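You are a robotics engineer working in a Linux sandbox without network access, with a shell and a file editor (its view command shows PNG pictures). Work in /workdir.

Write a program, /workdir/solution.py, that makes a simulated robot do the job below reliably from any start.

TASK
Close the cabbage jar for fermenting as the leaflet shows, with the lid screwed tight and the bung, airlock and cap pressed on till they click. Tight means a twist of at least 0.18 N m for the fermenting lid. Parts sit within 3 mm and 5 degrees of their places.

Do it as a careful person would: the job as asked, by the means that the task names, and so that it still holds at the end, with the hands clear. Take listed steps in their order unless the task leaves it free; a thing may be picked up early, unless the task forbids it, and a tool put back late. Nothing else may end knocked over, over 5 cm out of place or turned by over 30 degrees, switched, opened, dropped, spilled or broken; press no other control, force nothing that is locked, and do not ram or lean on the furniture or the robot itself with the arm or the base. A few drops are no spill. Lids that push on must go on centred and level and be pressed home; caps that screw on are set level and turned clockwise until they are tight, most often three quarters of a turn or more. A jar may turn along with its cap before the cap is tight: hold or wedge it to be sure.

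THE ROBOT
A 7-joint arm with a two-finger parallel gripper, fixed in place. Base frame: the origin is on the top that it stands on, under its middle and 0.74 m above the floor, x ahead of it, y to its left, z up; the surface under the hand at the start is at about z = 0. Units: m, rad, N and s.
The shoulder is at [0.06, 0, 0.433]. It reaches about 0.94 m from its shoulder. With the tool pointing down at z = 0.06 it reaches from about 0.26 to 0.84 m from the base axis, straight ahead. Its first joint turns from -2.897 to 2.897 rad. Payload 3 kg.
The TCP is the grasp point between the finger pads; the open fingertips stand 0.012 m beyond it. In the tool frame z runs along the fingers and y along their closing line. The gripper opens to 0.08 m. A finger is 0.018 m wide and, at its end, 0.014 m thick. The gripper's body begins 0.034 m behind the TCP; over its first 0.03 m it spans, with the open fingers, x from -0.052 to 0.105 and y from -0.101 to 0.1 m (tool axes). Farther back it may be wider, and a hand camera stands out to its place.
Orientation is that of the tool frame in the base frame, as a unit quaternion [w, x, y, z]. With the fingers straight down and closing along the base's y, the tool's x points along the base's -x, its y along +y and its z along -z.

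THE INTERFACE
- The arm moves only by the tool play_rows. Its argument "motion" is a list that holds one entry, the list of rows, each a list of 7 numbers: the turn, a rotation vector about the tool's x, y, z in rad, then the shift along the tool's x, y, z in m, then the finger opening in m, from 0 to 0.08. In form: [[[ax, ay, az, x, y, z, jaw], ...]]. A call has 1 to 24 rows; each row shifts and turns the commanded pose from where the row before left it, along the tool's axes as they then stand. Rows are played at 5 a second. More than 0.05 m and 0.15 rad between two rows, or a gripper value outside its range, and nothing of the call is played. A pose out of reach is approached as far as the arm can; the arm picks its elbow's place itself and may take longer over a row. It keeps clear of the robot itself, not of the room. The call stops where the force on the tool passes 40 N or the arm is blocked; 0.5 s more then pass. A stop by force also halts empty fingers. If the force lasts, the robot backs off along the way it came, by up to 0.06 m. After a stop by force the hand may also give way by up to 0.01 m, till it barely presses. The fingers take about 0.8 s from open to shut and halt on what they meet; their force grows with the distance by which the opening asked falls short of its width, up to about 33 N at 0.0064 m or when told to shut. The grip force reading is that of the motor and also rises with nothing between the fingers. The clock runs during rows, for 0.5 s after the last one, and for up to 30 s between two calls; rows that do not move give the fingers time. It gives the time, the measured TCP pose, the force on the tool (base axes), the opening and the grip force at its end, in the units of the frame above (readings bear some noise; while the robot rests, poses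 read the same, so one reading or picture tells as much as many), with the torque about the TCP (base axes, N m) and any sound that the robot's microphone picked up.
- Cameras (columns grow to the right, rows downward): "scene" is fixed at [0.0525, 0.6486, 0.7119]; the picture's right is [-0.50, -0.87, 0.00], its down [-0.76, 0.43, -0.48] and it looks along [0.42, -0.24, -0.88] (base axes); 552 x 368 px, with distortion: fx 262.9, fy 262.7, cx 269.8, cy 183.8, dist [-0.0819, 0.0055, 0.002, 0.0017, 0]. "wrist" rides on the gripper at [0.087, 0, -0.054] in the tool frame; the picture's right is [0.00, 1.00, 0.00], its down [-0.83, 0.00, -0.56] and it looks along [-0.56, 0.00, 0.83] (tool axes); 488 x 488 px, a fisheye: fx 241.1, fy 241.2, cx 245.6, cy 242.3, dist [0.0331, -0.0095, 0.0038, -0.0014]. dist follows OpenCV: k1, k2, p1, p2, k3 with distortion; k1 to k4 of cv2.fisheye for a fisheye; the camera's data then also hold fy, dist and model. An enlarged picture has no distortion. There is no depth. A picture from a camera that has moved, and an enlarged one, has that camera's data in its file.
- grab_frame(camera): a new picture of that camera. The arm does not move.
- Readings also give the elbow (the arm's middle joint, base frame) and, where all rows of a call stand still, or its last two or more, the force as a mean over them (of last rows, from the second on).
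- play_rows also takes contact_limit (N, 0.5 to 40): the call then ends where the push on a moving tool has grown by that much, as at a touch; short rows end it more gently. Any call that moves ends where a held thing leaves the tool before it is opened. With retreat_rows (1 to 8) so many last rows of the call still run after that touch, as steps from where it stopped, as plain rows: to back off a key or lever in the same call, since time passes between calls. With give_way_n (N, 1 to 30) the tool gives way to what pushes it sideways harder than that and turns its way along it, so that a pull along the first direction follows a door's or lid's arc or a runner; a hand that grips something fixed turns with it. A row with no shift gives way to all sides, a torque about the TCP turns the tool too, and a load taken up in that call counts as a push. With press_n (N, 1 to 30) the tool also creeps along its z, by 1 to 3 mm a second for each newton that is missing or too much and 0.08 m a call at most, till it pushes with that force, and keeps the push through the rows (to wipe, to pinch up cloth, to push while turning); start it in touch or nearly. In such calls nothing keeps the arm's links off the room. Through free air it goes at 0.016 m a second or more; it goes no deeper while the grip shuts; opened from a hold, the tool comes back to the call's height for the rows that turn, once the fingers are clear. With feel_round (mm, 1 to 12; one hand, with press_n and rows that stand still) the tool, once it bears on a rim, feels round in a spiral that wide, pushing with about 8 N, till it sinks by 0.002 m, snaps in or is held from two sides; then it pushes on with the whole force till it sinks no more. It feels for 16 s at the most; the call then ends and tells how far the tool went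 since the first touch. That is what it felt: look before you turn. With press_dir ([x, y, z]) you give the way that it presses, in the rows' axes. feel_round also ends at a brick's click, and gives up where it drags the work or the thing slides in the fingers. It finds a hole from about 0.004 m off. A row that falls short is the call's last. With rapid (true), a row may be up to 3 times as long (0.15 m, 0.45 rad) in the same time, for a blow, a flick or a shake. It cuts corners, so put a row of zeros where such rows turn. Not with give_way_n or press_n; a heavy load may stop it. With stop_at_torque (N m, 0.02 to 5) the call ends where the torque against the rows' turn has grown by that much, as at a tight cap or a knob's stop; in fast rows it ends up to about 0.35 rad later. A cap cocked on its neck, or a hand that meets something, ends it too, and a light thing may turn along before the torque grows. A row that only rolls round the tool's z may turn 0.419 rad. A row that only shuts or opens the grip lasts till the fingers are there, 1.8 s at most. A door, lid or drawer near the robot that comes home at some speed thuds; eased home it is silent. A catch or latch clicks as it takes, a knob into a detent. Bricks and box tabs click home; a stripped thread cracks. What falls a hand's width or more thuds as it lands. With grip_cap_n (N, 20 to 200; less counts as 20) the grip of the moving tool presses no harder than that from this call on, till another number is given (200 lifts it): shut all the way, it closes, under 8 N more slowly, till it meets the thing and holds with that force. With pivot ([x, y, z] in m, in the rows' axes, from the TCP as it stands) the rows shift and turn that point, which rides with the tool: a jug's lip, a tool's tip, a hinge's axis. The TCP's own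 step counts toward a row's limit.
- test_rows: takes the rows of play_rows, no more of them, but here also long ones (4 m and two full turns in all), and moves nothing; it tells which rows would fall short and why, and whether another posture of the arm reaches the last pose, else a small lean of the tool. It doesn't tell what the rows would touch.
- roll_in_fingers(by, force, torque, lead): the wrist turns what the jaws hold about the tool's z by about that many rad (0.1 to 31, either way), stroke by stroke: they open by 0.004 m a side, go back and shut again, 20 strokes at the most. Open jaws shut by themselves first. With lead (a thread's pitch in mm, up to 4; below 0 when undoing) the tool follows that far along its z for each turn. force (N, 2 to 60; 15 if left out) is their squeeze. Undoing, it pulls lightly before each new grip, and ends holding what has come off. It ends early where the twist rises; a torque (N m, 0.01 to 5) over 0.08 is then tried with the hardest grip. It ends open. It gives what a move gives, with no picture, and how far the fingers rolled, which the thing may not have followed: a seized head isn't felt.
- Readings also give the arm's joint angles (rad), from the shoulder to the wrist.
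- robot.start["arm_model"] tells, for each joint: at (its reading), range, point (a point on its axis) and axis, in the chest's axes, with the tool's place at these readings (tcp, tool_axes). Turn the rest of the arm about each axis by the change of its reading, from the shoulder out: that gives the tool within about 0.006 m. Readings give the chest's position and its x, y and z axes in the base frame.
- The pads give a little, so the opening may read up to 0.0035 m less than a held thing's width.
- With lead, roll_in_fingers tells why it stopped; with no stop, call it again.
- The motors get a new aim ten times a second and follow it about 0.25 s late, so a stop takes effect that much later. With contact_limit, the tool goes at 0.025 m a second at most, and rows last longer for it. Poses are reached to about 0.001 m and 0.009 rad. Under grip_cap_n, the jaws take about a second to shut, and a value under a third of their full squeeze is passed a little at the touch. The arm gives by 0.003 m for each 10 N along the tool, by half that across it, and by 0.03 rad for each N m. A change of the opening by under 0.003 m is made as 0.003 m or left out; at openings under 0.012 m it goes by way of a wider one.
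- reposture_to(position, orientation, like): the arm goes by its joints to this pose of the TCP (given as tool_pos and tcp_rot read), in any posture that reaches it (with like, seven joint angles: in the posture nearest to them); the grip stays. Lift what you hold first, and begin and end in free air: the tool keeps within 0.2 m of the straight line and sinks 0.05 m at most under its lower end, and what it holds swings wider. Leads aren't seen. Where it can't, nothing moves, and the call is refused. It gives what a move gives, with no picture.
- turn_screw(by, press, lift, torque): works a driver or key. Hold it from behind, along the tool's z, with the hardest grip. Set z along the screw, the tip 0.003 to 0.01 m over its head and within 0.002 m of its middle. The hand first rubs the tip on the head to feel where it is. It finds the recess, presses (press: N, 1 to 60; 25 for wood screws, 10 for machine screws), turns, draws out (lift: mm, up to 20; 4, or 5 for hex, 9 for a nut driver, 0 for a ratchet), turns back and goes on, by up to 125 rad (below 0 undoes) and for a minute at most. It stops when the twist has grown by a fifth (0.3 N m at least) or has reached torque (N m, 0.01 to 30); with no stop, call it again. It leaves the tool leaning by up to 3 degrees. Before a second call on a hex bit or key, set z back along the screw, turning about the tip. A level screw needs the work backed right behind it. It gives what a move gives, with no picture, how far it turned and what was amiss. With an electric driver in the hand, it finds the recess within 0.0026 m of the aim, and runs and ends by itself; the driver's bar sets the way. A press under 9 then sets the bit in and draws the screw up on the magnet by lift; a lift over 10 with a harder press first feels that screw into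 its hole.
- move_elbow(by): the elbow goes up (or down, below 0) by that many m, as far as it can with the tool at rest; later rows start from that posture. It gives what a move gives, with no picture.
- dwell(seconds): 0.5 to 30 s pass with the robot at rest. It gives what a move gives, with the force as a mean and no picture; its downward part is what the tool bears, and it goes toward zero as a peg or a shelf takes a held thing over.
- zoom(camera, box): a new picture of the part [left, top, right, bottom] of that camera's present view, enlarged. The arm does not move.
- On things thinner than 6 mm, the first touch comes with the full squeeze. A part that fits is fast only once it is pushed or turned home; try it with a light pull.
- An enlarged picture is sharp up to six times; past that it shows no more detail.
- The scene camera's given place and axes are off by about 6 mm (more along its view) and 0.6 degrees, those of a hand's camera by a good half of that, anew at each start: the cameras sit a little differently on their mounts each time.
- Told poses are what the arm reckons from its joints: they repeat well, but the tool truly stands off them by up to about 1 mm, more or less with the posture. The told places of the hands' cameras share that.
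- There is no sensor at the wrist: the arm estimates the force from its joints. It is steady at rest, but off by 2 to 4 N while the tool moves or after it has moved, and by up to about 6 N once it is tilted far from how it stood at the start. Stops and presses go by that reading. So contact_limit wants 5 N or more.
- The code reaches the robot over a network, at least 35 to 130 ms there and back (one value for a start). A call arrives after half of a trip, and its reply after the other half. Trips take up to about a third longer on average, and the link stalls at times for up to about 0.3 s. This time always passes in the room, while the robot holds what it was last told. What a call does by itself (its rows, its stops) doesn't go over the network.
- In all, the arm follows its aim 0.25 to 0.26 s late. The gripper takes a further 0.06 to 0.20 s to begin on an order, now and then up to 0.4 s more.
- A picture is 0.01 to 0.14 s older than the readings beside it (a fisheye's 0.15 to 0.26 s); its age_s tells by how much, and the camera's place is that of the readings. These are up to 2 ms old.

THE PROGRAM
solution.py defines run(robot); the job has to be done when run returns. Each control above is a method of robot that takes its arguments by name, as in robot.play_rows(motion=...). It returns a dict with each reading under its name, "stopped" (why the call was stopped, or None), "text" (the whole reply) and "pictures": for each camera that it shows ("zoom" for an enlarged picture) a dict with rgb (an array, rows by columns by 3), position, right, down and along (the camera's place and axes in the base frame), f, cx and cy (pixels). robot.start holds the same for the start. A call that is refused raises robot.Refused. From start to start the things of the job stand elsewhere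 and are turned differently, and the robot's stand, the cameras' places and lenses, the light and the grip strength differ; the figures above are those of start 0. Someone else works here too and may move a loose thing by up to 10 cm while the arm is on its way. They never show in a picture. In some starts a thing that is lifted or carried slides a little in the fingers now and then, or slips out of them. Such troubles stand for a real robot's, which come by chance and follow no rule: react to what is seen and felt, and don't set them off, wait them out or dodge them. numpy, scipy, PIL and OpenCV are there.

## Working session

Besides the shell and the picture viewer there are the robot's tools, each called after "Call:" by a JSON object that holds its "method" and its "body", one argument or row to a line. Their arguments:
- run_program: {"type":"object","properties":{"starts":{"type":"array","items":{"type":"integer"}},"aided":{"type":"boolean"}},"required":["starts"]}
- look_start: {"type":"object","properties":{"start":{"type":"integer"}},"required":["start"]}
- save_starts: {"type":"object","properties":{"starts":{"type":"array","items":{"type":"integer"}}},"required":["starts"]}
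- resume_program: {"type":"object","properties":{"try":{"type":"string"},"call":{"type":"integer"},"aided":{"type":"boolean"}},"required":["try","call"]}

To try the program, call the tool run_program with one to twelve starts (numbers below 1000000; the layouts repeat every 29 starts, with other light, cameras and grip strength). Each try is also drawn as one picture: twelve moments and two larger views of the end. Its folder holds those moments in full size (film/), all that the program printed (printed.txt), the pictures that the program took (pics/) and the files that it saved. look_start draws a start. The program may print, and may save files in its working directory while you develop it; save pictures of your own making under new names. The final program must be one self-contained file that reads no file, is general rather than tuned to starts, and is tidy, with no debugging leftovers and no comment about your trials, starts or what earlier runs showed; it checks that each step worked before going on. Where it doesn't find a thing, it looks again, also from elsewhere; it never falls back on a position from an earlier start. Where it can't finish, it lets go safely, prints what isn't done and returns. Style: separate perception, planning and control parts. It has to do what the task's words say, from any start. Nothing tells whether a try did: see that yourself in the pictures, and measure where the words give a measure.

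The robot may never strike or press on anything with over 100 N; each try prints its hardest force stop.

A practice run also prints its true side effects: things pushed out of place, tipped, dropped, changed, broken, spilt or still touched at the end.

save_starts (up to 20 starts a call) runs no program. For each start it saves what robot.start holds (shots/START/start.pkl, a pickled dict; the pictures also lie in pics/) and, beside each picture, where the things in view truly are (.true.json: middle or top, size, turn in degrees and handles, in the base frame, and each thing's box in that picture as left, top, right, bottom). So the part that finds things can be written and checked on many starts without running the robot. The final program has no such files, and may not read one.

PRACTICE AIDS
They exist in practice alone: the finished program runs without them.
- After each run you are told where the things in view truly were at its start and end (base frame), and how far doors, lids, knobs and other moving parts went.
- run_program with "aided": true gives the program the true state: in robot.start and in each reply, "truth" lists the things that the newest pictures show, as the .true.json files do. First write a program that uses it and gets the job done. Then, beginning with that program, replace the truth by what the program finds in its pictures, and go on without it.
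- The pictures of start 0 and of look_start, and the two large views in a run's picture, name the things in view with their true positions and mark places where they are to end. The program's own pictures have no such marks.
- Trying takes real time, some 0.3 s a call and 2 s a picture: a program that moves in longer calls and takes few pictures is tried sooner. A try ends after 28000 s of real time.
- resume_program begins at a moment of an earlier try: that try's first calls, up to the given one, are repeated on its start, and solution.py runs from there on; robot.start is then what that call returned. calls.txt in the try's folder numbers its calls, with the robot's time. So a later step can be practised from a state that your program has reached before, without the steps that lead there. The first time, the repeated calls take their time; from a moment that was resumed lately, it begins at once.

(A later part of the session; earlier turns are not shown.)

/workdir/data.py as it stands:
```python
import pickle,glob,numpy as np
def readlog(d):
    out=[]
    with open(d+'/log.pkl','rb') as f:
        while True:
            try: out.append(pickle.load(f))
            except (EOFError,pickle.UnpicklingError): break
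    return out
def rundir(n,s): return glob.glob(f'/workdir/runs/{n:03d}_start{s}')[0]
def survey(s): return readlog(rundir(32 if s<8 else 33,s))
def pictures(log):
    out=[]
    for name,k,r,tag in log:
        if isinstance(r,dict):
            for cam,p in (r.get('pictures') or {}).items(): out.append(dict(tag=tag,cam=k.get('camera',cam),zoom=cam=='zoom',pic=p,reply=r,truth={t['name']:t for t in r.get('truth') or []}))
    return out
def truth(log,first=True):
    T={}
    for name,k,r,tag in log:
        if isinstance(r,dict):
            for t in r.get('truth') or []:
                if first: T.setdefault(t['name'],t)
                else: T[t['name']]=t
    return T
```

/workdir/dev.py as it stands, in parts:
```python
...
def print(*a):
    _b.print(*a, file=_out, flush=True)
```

```bash
cd /workdir; sort -s -k2,2 $(ls -d runs/1*_start193 | tail -1)/dev.txt | cut -c1-200
```

```text
  . 1056 cpu 3.507 MB 99
1 L -45 > -9 10:0.2 w22.2 z-0.5 n 3 o23.7/0>23.3 at [-6  1] d [0 0] w [0 0] lid 136 
4 L -27 > -5 10:-0.1 w23.7 z-0.1 n 1 o23.7/40>23.7 at [ 1 -2] d [ 0 -1] w [0 0] lid 136 
7 L 41 > -9 10:-0.1 w22.9 z0.3 n 3 o24.1/5>22.9 at [-1 -2] d [0 0] w [0 0] lid 136 
10 L -45 > -9 10:4.9 15:2.6 20:1.1 w22.6 z1.1 n 3 o23.7/0>22.9 at [-4 -4] d [0 0] w [0 0] lid 136 
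13 L 40 > -7 10:3.3 15:1.2 w22.6 z1.2 n 3 o23.7/1>24.1 at [-1  0] d [0 0] w [1 0] lid 136 
16 L -35 > -6 10:0.4 w22.6 z0.4 n 2 o23.7/1>24.1 at [-1  1] d [0 1] w [0 0] lid 135 
19 L -28 > -9 10:-0.2 w23.7 z0.9 n 1 o24.4/7>24.4 at [-1  3] d [-1  0] w [0 0] lid 136 STOP 45
22 L -32 > -6 10:3.8 15:2.1 20:0.9 w23.3 z-0.2 n 3 o22.6/40>22.6 at [-2  2] d [0 2] w [-1  3] lid 135 
25 L -31 > -9 10:-0.5 w22.6 z0.1 n 1 o23.7/1>24.4 at [-4  3] d [0 0] w [-1  0] lid 135 
28 L -41 > -7 10:-0.1 w23.7 z-0.1 n 2 o23.7/40>22.6 at [-4  3] d [1 1] w [1 1] lid 135 
31 L -39 > -10 10:4.8 15:2.4 20:1.2 w22.6 z0.4 n 2 o23.7/1>24.1 at [-5  4] d [0 0] w [0 0] lid 135 
34 L -37 > -6 10:0.1 w23.7 z0.1 n 2 o24.4/7>24.1 at [-6  3] d [0 0] w [-1  0] lid 135 
37 L 36 > -2 10:4.0 15:0.8 w24.1 z0.3 n 4 o24.8/7>24.4 at [ 1 -2] d [0 1] w [0 1] lid 135 
40 L -25 > -9 10:1.1 w22.2 z1.0 n 1 o23.7/2>24.1 at [-4 -2] d [0 0] w [0 0] lid 135 
2 M 32 > -3 10:0.0 w23.7 up0.5 z1.2 n 4 o24.4/7>24.1 at [ 1 -3] d [-1  0] w [0 0] lid 136 
5 M 12 > 13 10:3.6 15:3.5 20:3.1 25:2.2 30:0.9 w22.2 z1.1 n 0 o0.0/0>22.2 at [ 1 -3] d [1 1] w [0 0] lid 137 
8 M 43 > -10 10:0.5 w22.6 up0.5 z1.3 n 3 o23.7/0>22.6 at [-1 -3] d [-1  0] w [-1  0] lid 136 
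11 M 43 > -7 10:0.1 w23.3 up0.7 z0.8 n 3 o24.4/4>23.7 at [-4 -5] d [0 0] w [0 0] lid 136 
14 M 31 > 1 10:0.3 w23.7 up0.1 z0.0 n 4 o23.7/40>27.4 at [-1  1] d [0 1] w [1 2] lid 135 
17 M -29 > -7 10:-0.5 w24.1 up0.9 z0.3 n 1 o24.8/7>24.1 at [-1  2] d [0 0] w [0 0] lid 135 
20 M 42 > -8 10:5.1 15:2.9 20:1.7 25:-0.1 w22.9 up0.9 z0.7 n 3 o23.7/3>22.9 at [-2  2] d [0 0] w [0 0] lid 135 
23 M -33 > -8 10:3.7 15:1.5 20:0.0 w23.3 up-0.1 z-0.3 n 2 o24.1/2>24.4 at [-2  4] d [0 0] w [0 0] lid 135 STOP 40
26 M -45 > -12 10:3.0 15:2.8 20:2.7 25:2.6 30:2.6 30:2.5 w22.9 up0.7 z3.2 n 2 o23.7/3>23.7 at [-3  3] d [0 1] w [0 0] lid 135 
29 M -43 > -10 10:4.6 15:2.2 20:2.0 25:1.9 30:1.8 30:1.7 w22.6 up1.0 z0.7 n 2 o23.7/0>24.1 at [-4  4] d [0 0] w [0 1] lid 135 
32 M 36 > 0 10:4.5 15:2.1 20:0.7 w23.3 up0.2 z0.2 n 4 o23.3/41>22.6 at [-4  4] d [-1  0] w [0 0] lid 135 
35 M -25 > -10 10:-0.4 w22.6 up0.9 z0.6 n 1 o23.7/1>24.4 at [-6  3] d [0 0] w [-1  0] lid 135 STOP 40
38 M -37 > -6 10:4.7 15:3.5 20:1.8 25:0.3 w22.6 up0.2 z0.9 n 2 o23.7/1>24.1 at [ 0 -1] d [0 0] w [0 0] lid 135 
41 M 44 > -6 10:4.1 15:2.1 20:0.6 w23.3 up0.0 z1.6 n 3 o24.4/4>23.7 at [-4 -2] d [-1  0] w [0 0] lid 135 
0 W -25 > -6  w24.1 up1.0 z1.0 n 1 o24.8/3>24.4 at [-1  0] d [1 1] w [0 1] lid 137 
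3 W -25 > -10 10:0.1 w22.6 up0.7 z1.7 n 2 o24.4/0>24.4 at [ 1 -2] d [0 0] w [0 0] lid 136 
6 W -40 > -11 10:-0.6 w22.6 up0.8 z0.2 n 3 o24.4/0>24.4 at [-1 -2] d [ 0 -1] w [0 0] lid 136 
9 W -40 > -10 10:4.7 15:1.7 20:1.6 25:1.5 30:1.5 30:1.5 w22.9 up0.6 z1.1 n 3 o24.1/0>24.1 at [-3 -4] d [0 0] w [ 0 -1] lid 136 
12 W -40 > -11 10:0.0 w22.6 up-0.1 z1.4 n 2 o24.8/1>24.4 at [1 1] d [-1  0] w [-1  0] lid 136 
15 W -36 > -4 10:0.9 w23.7 up0.9 z2.6 n 2 o23.7/36>22.9 at [-1  2] d [0 0] w [-1  0] lid 136 
18 W 35 > -1 10:-0.2 w23.7 up0.9 z1.3 n 4 o23.7/36>23.3 at [-2  2] d [0 1] w [0 1] lid 136 
21 W 31 > 0 10:0.1 w23.7 up0.5 z0.4 n 4 o23.7/36>22.6 at [-1  2] d [-1  0] w [ 0 -1] lid 135 
24 W -12 > -12 10:0.8 w23.7 z0.7 n 0 o0.0/0>23.7 at [-4  4] d [0 0] w [0 0] lid 135 
27 W -24 > -5 10:-0.5 w24.1 up0.0 z-0.5 n 1 o24.8/4>24.8 at [-3  4] d [-1 -1] w [0 0] lid 135 
30 W -39 > -11 10:3.7 15:0.7 w22.6 up1.2 z1.5 n 3 o24.4/0>24.4 at [-4  4] d [0 0] w [0 0] lid 135 
33 W 36 > -4 10:0.1 w23.7 up0.4 z0.4 n 4 o24.8/4>24.4 at [-5  3] d [0 0] w [ 0 -1] lid 135 
36 W -37 > -8 10:4.9 15:2.1 20:0.9 w22.6 up0.0 z0.1 n 3 o24.4/0>24.8 at [-7  2] d [1 0] w [1 0] lid 135 
39 W -30 > -11 10:4.7 15:1.9 20:1.4 25:0.0 w22.9 up0.3 z0.4 n 2 o24.1/0>24.4 at [-1 -1] d [1 0] w [0 0] lid 135 
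```

```bash
cd /workdir; cp -r src tmp/src_112; python - <<'E'
from data import *
log=readlog('runs/112_start193'); n=0;m=0
for name,k,r,tag in log:
    if isinstance(r,dict) and 'motion' in k and abs(k['motion'][0][0][6]-0.0243)<1e-6 and abs(k['motion'][0][0][2])>0.03:
        n+=1; m+='left the tool' in (r['stopped'] or '')
print(n,m)
import glob,re
v={'follower disc':[],'weight':[]}
for d in sorted(glob.glob('runs/*_start*')):
    if int(d[5:8])<86: continue
    try: T=open(d+'/dev.txt').read()
    except: continue
    for k in v:
        f=re.findall(r'on jar %s <.*?> \((\S+) (\S+) (\S+) \|'%k,T)
        if f: v[k].append([round(float(np.hypot(float(a),float(b))),1) for a,b,c in f])
for k in v: print(k,sorted(x[0] for x in v[k])); print([x for x in v[k] if len(x)>1])
E
grep -n "leeway\|def seated\|def centred" -A1 src/21_find.py | head -50
```

```text
34 1
follower disc [0.1, 0.1, 0.2, 0.2, 0.3, 0.3, 0.3, 0.3, 0.4, 0.4, 0.5, 0.5, 0.5, 0.5, 0.5, 0.5, 0.6, 0.6, 0.6, 0.6, 0.6, 0.6, 0.7, 0.7, 0.7, 0.7, 0.7, 0.7, 0.7, 0.8, 0.8, 0.8, 0.9, 0.9, 0.9, 1.0, 1.0, 1.1, 1.1, 1.1, 1.2, 1.2, 1.7]
[]
weight [0.1, 0.1, 0.1, 0.1, 0.2, 0.2, 0.3, 0.3, 0.3, 0.4, 0.4, 0.4, 0.4, 0.4, 0.4, 0.5, 0.5, 0.5, 0.5, 0.5, 0.5, 0.5, 0.5, 0.6, 0.6, 0.6, 0.7, 0.7, 0.7, 0.8, 0.8, 0.8, 0.9, 0.9, 0.9, 1.0, 1.1, 1.2, 1.3, 1.8, 1.8, 1.9, 2.3]
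[[2.3, 2.1, 1.7, 2.1, 2.2, 1.8], [1.9, 1.9]]
275:        self.leeway = 0.0  # how much further off its axis a part may stand, now that it has proved hard to centre
276-
--
321:    def centred(self, part):
322-        """Whether a part on the jar stands upright on its axis, at most its play too high."""
323:        pose, seat, slack = self.fitted[part], self.seat(part), part.slack + self.leeway
324-        return norm(flat(pose.p - seat.p)) < slack and pose.lean < 0.06 and pose.p[2] - seat.p[2] < part.play
--
326:    def seated(self, part):
327-        return self.centred(part) and self.fitted[part].p[2] < part.seat + 0.0025
```

```bash
cd /workdir; sed -n '/^class World/,$p' src/21_find.py
```

```text
class World:
    """What is known about the things on the table."""

    def __init__(self):
        self.holder = self.neck = self.leaflet = self.block = self.wall = None
        self.clutter = {}  # the fit from the nearest view, for the bowl and the cabbage
        self.loose, self.last_seen, self.fitted = {}, {}, {}
        self.mistakes = {part: [] for part in PARTS}  # poses at which a part was thought to be, in vain
        self.table = TableTop()
        self.leeway = 0.0  # how much further off its axis a part may stand, now that it has proved hard to centre

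    def fixtures(self):
        placed = [(LEAFLET, self.leaflet), (BLOCK, self.block), (HOLDER, self.holder), (WALL, self.wall)]
        placed += [(shape, Pose(flat(fit.pose.p))) for shape, fit in self.clutter.items()]
        return STAND + [solid for shape, pose in placed if pose for solid in shape.at(pose)]

    def jar(self):
        stack = [solid for part, pose in self.fitted.items() for solid in part.shape.at(pose)]
        return GLASS.at(self.holder) + stack if self.holder else []

    def obstacles(self, but=None):
        return self.fixtures() + [solid for part, pose in self.loose.items() if part is not but
                                  for solid in part.shape.at(pose)]

    def screens(self):
        return self.fixtures() + self.jar()

    def levels(self):
        """The heights of the tops that a falling part can land on."""
        lid = [LID.seat + solid.pose.p[2] + solid.half[2] for solid in LID.shape.solids[1::2]]
        return [0.0, 0.022, 0.03, 0.1] + lid * (LID in self.fitted)

    def forget(self, part):
        if part in self.loose:
            self.mistakes[part].append(self.loose.pop(part))

    def neighbours(self, part):
        """The other loose parts that lie within a hand's breadth of a part, nearest first."""
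        place = part.middle(self.loose[part])
        gaps = {other: distance(other.shape.at(pose), place) for other, pose in self.loose.items() if other is not part}
        return sorted((other for other in gaps if gaps[other] < 0.14), key=gaps.get)

    def seat(self, part):
        """Where the part belongs: upright, on the axis of the part that carries it."""
        below = self.fitted.get(part.base)
        place = below @ (Z * part.base.height) if below else self.neck.p
        return Pose(place).at_height(part.seat)

    def see_neck(self, views):
        """Measures the jar's own axis; the jar has some play in its holder."""
        guess = Pose(flat(self.holder.p))
        fit = match(views, NECK, guess, (0.001, 0.001, 0.0005, 0, 0, 0))
        note("neck", fit, guess.inverse() @ fit.pose)
        self.neck = fit.pose if fit.edges > 0.35 else self.neck or guess

    def centred(self, part):
        """Whether a part on the jar stands upright on its axis, at most its play too high."""
        pose, seat, slack = self.fitted[part], self.seat(part), part.slack + self.leeway
        return norm(flat(pose.p - seat.p)) < slack and pose.lean < 0.06 and pose.p[2] - seat.p[2] < part.play

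    def seated(self, part):
        return self.centred(part) and self.fitted[part].p[2] < part.seat + 0.0025

    def study(self, views, wanted):
        """Takes in wide views: drops what is no longer in its place, and seeks what is missing.
        Returns whether any part or obstacle turned out to be elsewhere."""
        before = [*self.loose.values(), *(fit.pose for fit in self.clutter.values())]
        for view in views:
            self.table.add(view)
            self._verify(view)
        self._seek_fixtures(views)
        for part in wanted:
            rests, levels = (part.rests, self.levels()) if part in self.last_seen else (part.rests[:1], [0.0])
            pose = self.loose.get(part) or self._locate(views, part, rests, levels)
            if pose:
                self.loose[part] = self.last_seen[part] = pose
        return before != [*self.loose.values(), *(fit.pose for fit in self.clutter.values())]

    def _seek_fixtures(self, views):
        self.leaflet = self.leaflet or find_leaflet(views, self.table)
        if self.leaflet:
            place, across = self.leaflet.p, self.leaflet.R[:, 1]
            self.wall = self.table.edge(place, across * np.sign(across @ (place - self.holder.p)))
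        for view in views:
            self.block = self.block or find_block(view)
            for shape in (BOWL, CABBAGE):
                fit, known = find_clutter(view, self.table, shape), self.clutter.get(shape)
                if fit and (not known or fit.pixel < 0.8 * known.pixel):
                    note("clutter", shape is CABBAGE, fit, fit.pose)
                    self.clutter[shape] = fit

    def _locate(self, views, part, rests, levels):
        """The pose where the views best agree that the part rests, or None."""
        def same(a, b):
            return norm(a.p - b.p) < 0.02 and abs(a.lean - b.lean) < 0.1

        screens, others, places = self.screens(), self.obstacles(but=part), []
        fits = [fit for view in views for level in levels for fit in find_part(view, part, rests, screens, level)]
        for fit in sorted(fits, key=lambda fit: fit.pixel):
            if distance(others, part.middle(fit.pose)) > 0 and not any(same(fit.pose, other.pose) for other in places):
                places.append(fit)
        for fit in places:
            seen = [fit] + [follow(view, part, fit.pose, 0.006, screens) for view in views
                            if view.shows(part.middle(fit.pose), screens)]
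            fit.edges, fit.colour = np.average([(other.edges, other.colour) for other in seen], 0,
                                               [other.share / other.pixel for other in seen])
            fit.edges -= 0.2 * sum(same(fit.pose, mistake) for mistake in self.mistakes[part])
        fit = best(places, 0.48)
        note("located", part.name, fit, fit and fit.pose, len(places))
        return fit and fit.pose

    def _verify(self, view):
        for part, pose in list(self.loose.items()):
            screens = self.obstacles(but=part) + self.jar()
            if view.pixel_size(pose.p) < 0.0026 and Outline(view, part.shape, pose, screens).share > 0.8:
                fit = follow(view, part, pose, 0.003, screens)
                if fit.score < 0.35:
                    note("gone", part.name, fit)
                    self.forget(part)

    def look_again(self, view, part):
        """The exact pose of a loose part from a close view, or None if it is no longer there."""
        pose, screens = self.loose[part], self.screens()
        same = follow(view, part, pose, 0.005, screens)
        spot = part.spot(same.pose)
        others = fit_rests(view, part, spot + Z * patch_height(part, pose.lean), spot[2], part.rests, screens)
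        same, *others = (rated(view, part, fit.pose, screens) for fit in [same] + others)
        note("close look", part.name, same, *["%.1f" % fit.pose.lean + _fmt(fit) for fit in others if fit.score > 0.5])
        fit = best(others, same.score + 0.03) or same
        if fit.edges < 0.6:
            ranked = sorted([same] + others, key=lambda other: -other.score)
            fit = fit_propped(view, part, [other.pose for other in ranked[:4] if other.score > 0.15], screens)
        if not fit:
            return self.forget(part)
        self.loose[part] = right_face(view, fit.pose) if part is SEAL else fit.pose
        return self.loose[part]
```

```bash
cd /workdir; grep -l "weight does not sit" runs/*/dev.txt | tail -5; for f in $(grep -l "weight does not sit" runs/09*/dev.txt runs/08*/dev.txt); do echo $f; sed -n '/===== weight/,/===== rim/p' $f | grep -v "route\|close look" | cut -c1-150 | tail -42; done
```

```text
runs/059_start14/dev.txt
runs/072_start68/dev.txt
runs/076_start19/dev.txt
runs/098_start136/dev.txt
runs/102_start194/dev.txt
runs/098_start136/dev.txt
  . 103 ===== weight
  . 111 correction 0.000982 0 0.00699
  . 115 gripped weight 0.0261 28.1 [-0 0.0005 0.0004]
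  . 135 correction 0.0003342 0 0.05
  . 139 gripped weight 0.0258 28 [-0.0005 -0.0002 -0.0002]
  . 148 in hand weight <e0.96 c0.33 s0.84> shift [-0.36 0.01 -0.08] turn [0.24 0.18 -0.08]
  . 152 at mouth [-0.34 0.36 50.67] 0.006312
  . 155 lowered [0.56 -0.34 2.97] [-0.6, 0.0, -1.8] False
  . 167 neck <e0.47 c0.00 s1.00> (0.5 -0.0 -0.9 | 0.0 0.0 57.3)
  . 167 on jar weight <e0.87 c0.72 s1.00> (-0.9 -2.1 -1.3 | 0.1 0.0 57.3)
weight: the weight does not sit right on the jar
  . 174 neck <e0.51 c0.00 s1.00> (0.4 -0.1 -0.9 | 0.0 0.0 57.3)
  . 174 on jar weight <e0.87 c0.73 s1.00> (-1.1 -1.8 -1.3 | 0.1 0.0 57.3)
  . 182 gripped weight 0 19.8 [-0.0004 0.0003 0.0231]
weight: the fingers shut to 0 mm, which is not the weight
  . 191 neck <e0.50 c0.00 s1.00> (0.5 0.1 -1.1 | 0.0 0.0 57.3)
  . 191 on jar weight <e0.88 c0.73 s1.00> (-0.8 -1.5 -1.4 | 0.1 -0.0 57.3)
  . 199 gripped weight 0 21.7 [-0.0006 -0.0013 0.0257]
weight: the fingers shut to 0 mm, which is not the weight
  . 208 neck <e0.51 c0.00 s1.00> (0.5 0.1 -1.1 | 0.0 0.0 57.3)
  . 208 on jar weight <e0.86 c0.73 s1.00> (-0.9 -1.9 -1.3 | 0.1 0.1 57.3)
  . 216 gripped weight 0 21.8 [-0.0001 -0.0001 0.0272]
weight: the fingers shut to 0 mm, which is not the weight
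  . 225 neck <e0.52 c0.00 s1.00> (0.8 -0.5 -0.7 | 0.0 0.0 57.3)
  . 225 on jar weight <e0.87 c0.72 s1.00> (-0.8 -2.0 -1.2 | 0.1 0.1 57.3)
  . 233 gripped weight 0 21.9 [-0.0004 -0.0006 0.0271]
weight: the fingers shut to 0 mm, which is not the weight
  . 242 neck <e0.49 c0.00 s1.00> (0.7 -0.6 -0.7 | 0.0 0.0 57.3)
  . 242 on jar weight <e0.88 c0.73 s1.00> (-1.2 -1.3 -1.7 | 0.1 0.0 57.3)
  . 242 ===== rim seal
```

```bash
cd /workdir; cat lg.py; python lg.py 102 194 122-134
```

```text
import sys,numpy as np
from data import *
log=readlog(rundir(int(sys.argv[1]),sys.argv[2]))
for spec in sys.argv[3:]:
    lo,hi=map(int,(spec+'-'+spec).split('-')[:2])
    for i in range(lo,min(hi+1,len(log))):
        n,k,r,t=log[i]; kk={a:(np.round(b,3).tolist() if isinstance(b,list) else b) for a,b in k.items() if a not in('motion','orientation','press_dir')}
        if 'motion' in k: m=np.array(k['motion'][0]); kk['rows']=len(m); kk['sum']=np.round(m[:,:6].sum(0),4).tolist(); kk['jaw']=round(m[-1,6],4)
        if not isinstance(r,dict): print(i,n,kk,r); continue
        print(i,n,kk,'->',*[r.get(a) for a in('tool_pos','opening','wrist_force','torque','heard','stopped') if r.get(a) is not None], np.round(r['joint angles'],2) if 'joint angles' in r and '-q' in sys.argv[0:1]+[__import__('os').environ.get('Q','')] else '', r['text'][:200] if n=='test_rows' else '')
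122 play_rows {'rows': 1, 'sum': [0.0, 0.0, -0.0, 0.0008, -0.0002, 0.003], 'jaw': np.float64(0.0)} -> [0.2938, -0.0668, 0.1968] 0.0276 [-1.6, -2.1, -2.3] [0.14, -0.41, 0.19]  
123 play_rows {'rows': 1, 'sum': [0.0, 0.0, -0.0, 0.0008, 0.0001, 0.0025], 'jaw': np.float64(0.0)} -> [0.2937, -0.0668, 0.1939] 0.0276 [-1.4, -1.6, -1.8] [0.13, -0.32, 0.14]  
124 play_rows {'contact_limit': 6, 'rows': 24, 'sum': [0.0, 0.0, -0.0, 0.0071, 0.0, 0.0227], 'jaw': np.float64(0.0)} -> [0.2942, -0.0671, 0.1709] 0.0276 [-1.7, -1.7, -1.9] [0.28, -0.28, 0.03]  
125 play_rows {'contact_limit': 6, 'rows': 24, 'sum': [0.0, 0.0, -0.0, 0.0067, -0.0001, 0.0225], 'jaw': np.float64(0.0)} -> [0.2951, -0.0669, 0.1485] 0.0276 [-1.7, -0.8, -1.2] [0.11, -0.47, 0.06]  
126 play_rows {'contact_limit': 6, 'rows': 6, 'sum': [0.0, 0.0, -0.0, 0.0004, 0.0004, 0.0051], 'jaw': np.float64(0.0)} -> [0.2936, -0.0676, 0.1439] 0.0276 [-1.4, -1.2, -1.6] [0.1, -0.45, 0.11]  
127 play_rows {'rows': 1, 'sum': [0.0, 0.0, -0.0, 0.0001, -0.0007, -0.0], 'jaw': np.float64(0.0)} -> [0.2946, -0.0662, 0.1438] 0.0276 [-2.2, -2.0, -1.2] [0.11, -0.51, 0.11]  
128 play_rows {'rows': 1, 'sum': [0.002, -0.0003, -0.0003, -0.0002, 0.0005, 0.0], 'jaw': np.float64(0.0)} -> [0.2944, -0.0673, 0.1433] 0.0276 [-2.2, -2.1, -1.5] [0.13, -0.55, 0.05]  
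129 play_rows {'rows': 1, 'sum': [0.0, 0.0, -0.0, -0.0004, -0.0001, -0.0002], 'jaw': np.float64(0.0)} -> [0.2942, -0.0675, 0.144] 0.0276 [-1.9, -1.9, -1.5] [0.16, -0.48, 0.06]  
130 play_rows {'rows': 1, 'sum': [0.0, 0.0, -0.0, -0.0002, -0.0002, 0.0001], 'jaw': np.float64(0.0)} -> [0.2942, -0.0675, 0.1439] 0.0276 [-1.9, -1.9, -1.5] [0.15, -0.5, 0.06]  
131 play_rows {'rows': 1, 'sum': [0.0, 0.0, -0.0, -0.0002, -0.0002, 0.0001], 'jaw': np.float64(0.0)} -> [0.2931, -0.0663, 0.1435] 0.0276 [-1.9, -2.2, -0.9] [0.24, -0.49, 0.06]  
132 play_rows {'rows': 1, 'sum': [0.0, 0.0, -0.0, 0.0004, 0.0002, -0.0003], 'jaw': np.float64(0.0)} -> [0.294, -0.0664, 0.1441] 0.0276 [-2.4, -2.3, -0.7] [0.27, -0.55, 0.03]  
133 play_rows {'rows': 1, 'sum': [0.0, 0.0, 0.0, 0.0, 0.0, 0.0], 'jaw': np.float64(0.032)} -> [0.2942, -0.0671, 0.1437] 0.0316 [-2.8, -0.9, 0.1] [0.12, -0.55, 0.03]  
134 play_rows {'rows': 5, 'sum': [0.0, 0.0, 0.0, -0.0189, -0.0002, -0.061], 'jaw': np.float64(0.032)} -> [0.2931, -0.0671, 0.2077] 0.0316 [-2.1, -0.4, -1.6] [0.27, -0.4, 0.15]  
```

```bash
cd /workdir; python lg.py 98 136 153-160 175-184 | cut -c1-330; grep -A3 " 174 on jar" runs/098_start136/dev.txt | cut -c1-200; grep " 174 route" runs/098_start136/dev.txt | cut -c1-200; grep " 140 route\| 139 route" runs/098_start136/dev.txt | cut -c1-200
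```

```text
153 play_rows {'contact_limit': 6, 'rows': 24, 'sum': [-0.0, 0.0, 0.0, 0.0072, 0.0001, 0.0227], 'jaw': np.float64(0.0)} -> [0.294, -0.0675, 0.1721] 0.0258 [-0.2, 1.5, -2.7] [-0.13, 0.04, 0.14]  
154 play_rows {'contact_limit': 6, 'rows': 24, 'sum': [-0.0, 0.0, -0.0, 0.0072, 0.0001, 0.0227], 'jaw': np.float64(0.0)} -> [0.2948, -0.0677, 0.1494] 0.0258 [0.1, 0.2, -2.0] [-0.13, -0.05, -0.02]  
155 play_rows {'contact_limit': 6, 'rows': 3, 'sum': [-0.0, 0.0, 0.0, 0.0009, 0.0, 0.0028], 'jaw': np.float64(0.0)} -> [0.2945, -0.0679, 0.147] 0.0258 [-0.6, 0.0, -1.8] [-0.15, -0.12, 0.0]  
156 play_rows {'rows': 1, 'sum': [-0.0, 0.0, -0.0, -0.0006, -0.0002, 0.0002], 'jaw': np.float64(0.0)} -> [0.2945, -0.0679, 0.1465] 0.0258 [-1.1, 0.0, -2.2] [-0.15, -0.08, -0.04]  
157 play_rows {'rows': 1, 'sum': [-0.0, 0.0, -0.0, -0.0004, -0.0001, -0.0001], 'jaw': np.float64(0.0)} -> [0.294, -0.0671, 0.1465] 0.0258 [-0.6, -0.7, -2.4] [-0.04, -0.05, -0.03]  
158 play_rows {'rows': 1, 'sum': [0.0003, 0.0, 0.002, -0.0, 0.0002, -0.0002], 'jaw': np.float64(0.0)} -> [0.2939, -0.0673, 0.147] 0.0258 [-1.0, -0.6, -1.9] [0.02, -0.06, -0.06]  
159 play_rows {'rows': 1, 'sum': [0.0, 0.0, 0.0, 0.0, 0.0, 0.0], 'jaw': np.float64(0.032)} -> [0.294, -0.0673, 0.147] 0.0316 [-1.4, -0.4, -0.3] [-0.04, -0.25, -0.06]  
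160 play_rows {'rows': 5, 'sum': [0.0, 0.0, 0.0, -0.0182, -0.0001, -0.0582], 'jaw': np.float64(0.032)} -> [0.2935, -0.0673, 0.208] 0.0316 [-2.0, -0.1, -0.9] [-0.14, -0.3, -0.03]  
175 reposture_to {'position': [0.351, -0.086, 0.344], 'like': [0.344, -0.649, -0.647, 2.783, -0.389, 1.147, 0.307]} -> [0.3503, -0.0857, 0.3434] 0.0798 [-2.4, -0.3, -1.1] [-0.03, -0.24, 0.08]  
176 test_rows {'rows': 8, 'sum': [-0.0035, 0.0031, 0.0027, 0.0187, 0.0013, 0.209], 'jaw': np.float64(0.08)} ->  every row is in reach
177 play_rows {'rows': 5, 'sum': [-0.0035, 0.0031, 0.0027, 0.027, 0.0012, 0.1234], 'jaw': np.float64(0.032)} -> [0.301, -0.0718, 0.2281] 0.0325 [-1.4, 0.6, -0.1] [-0.15, -0.29, -0.04]  
178 play_rows {'rows': 2, 'sum': [0.0083, -0.0044, -0.0043, 0.0044, 0.0002, 0.0221], 'jaw': np.float64(0.032)} -> [0.293, -0.0687, 0.2073] 0.0325 [-1.5, -0.3, -1.5] [-0.05, -0.21, 0.02]  
179 play_rows {'rows': 3, 'sum': [-0.0053, 0.0034, 0.0005, -0.0049, -0.0005, 0.0255], 'jaw': np.float64(0.032)} -> [0.2929, -0.0696, 0.1815] 0.0325 [-0.6, 1.2, -1.0] [-0.21, -0.17, 0.16]  
180 play_rows {'contact_limit': 9, 'rows': 3, 'sum': [-0.0033, 0.0032, 0.0007, -0.0054, 0.0004, 0.0289], 'jaw': np.float64(0.032)} -> [0.2923, -0.0689, 0.1654] 0.0325 [-1.8, -0.4, 0.2] [-0.15, -0.26, 0.08]  
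181 play_rows {'contact_limit': 9, 'rows': 3, 'sum': [0.0056, -0.0043, 0.0034, -0.005, -0.0003, 0.0225], 'jaw': np.float64(0.032)} -> [0.2922, -0.0689, 0.1654] 0.0325 [-1.8, -0.3, -0.1] [-0.16, -0.26, 0.09]  
182 play_rows {'rows': 1, 'sum': [0.0, 0.0, 0.0, 0.0, 0.0, 0.0], 'jaw': np.float64(0.0)} -> [0.2922, -0.0689, 0.1654] 0.0 [-2.0, -0.5, -0.1] [-0.14, -0.27, 0.08]  
183 play_rows {'rows': 1, 'sum': [0.0, 0.0, 0.0, 0.0, 0.0, 0.0], 'jaw': np.float64(0.032)} -> [0.2922, -0.0689, 0.1654] 0.0319 [-1.9, -0.3, -0.1] [-0.16, -0.25, 0.09]  
184 play_rows {'rows': 3, 'sum': [0.0, 0.0, 0.0, 0.0086, 0.0002, -0.0411], 'jaw': np.float64(0.032)} -> [0.2916, -0.0692, 0.2074] 0.0319 [-1.5, -0.4, -1.4] [-0.09, -0.12, -0.03]  
  . 174 on jar weight <e0.87 c0.73 s1.00> (-1.1 -1.8 -1.3 | 0.1 0.0 57.3)
  . 174 route [cost 6.99 goal [292. -69. 143.] yaw 165 tilt 12 tw 0.0 direct q [ 0.3 -0.6 -0.6  2.8 -0.4  1.1  0.3]] (-1, -1)
  . 182 gripped weight 0 19.8 [-0.0004 0.0003 0.0231]
weight: the fingers shut to 0 mm, which is not the weight
  . 174 route [cost 6.99 goal [292. -69. 143.] yaw 165 tilt 12 tw 0.0 direct q [ 0.3 -0.6 -0.6  2.8 -0.4  1.1  0.3]] (-1, -1)
  . 140 route [cost 0.86 goal [294. -67. 144.] yaw -15 tilt -17 tw 0.0 direct q [-0.3 -0.5  0.   2.7 -0.   1.3 -3.2]] (-1, -1)
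```

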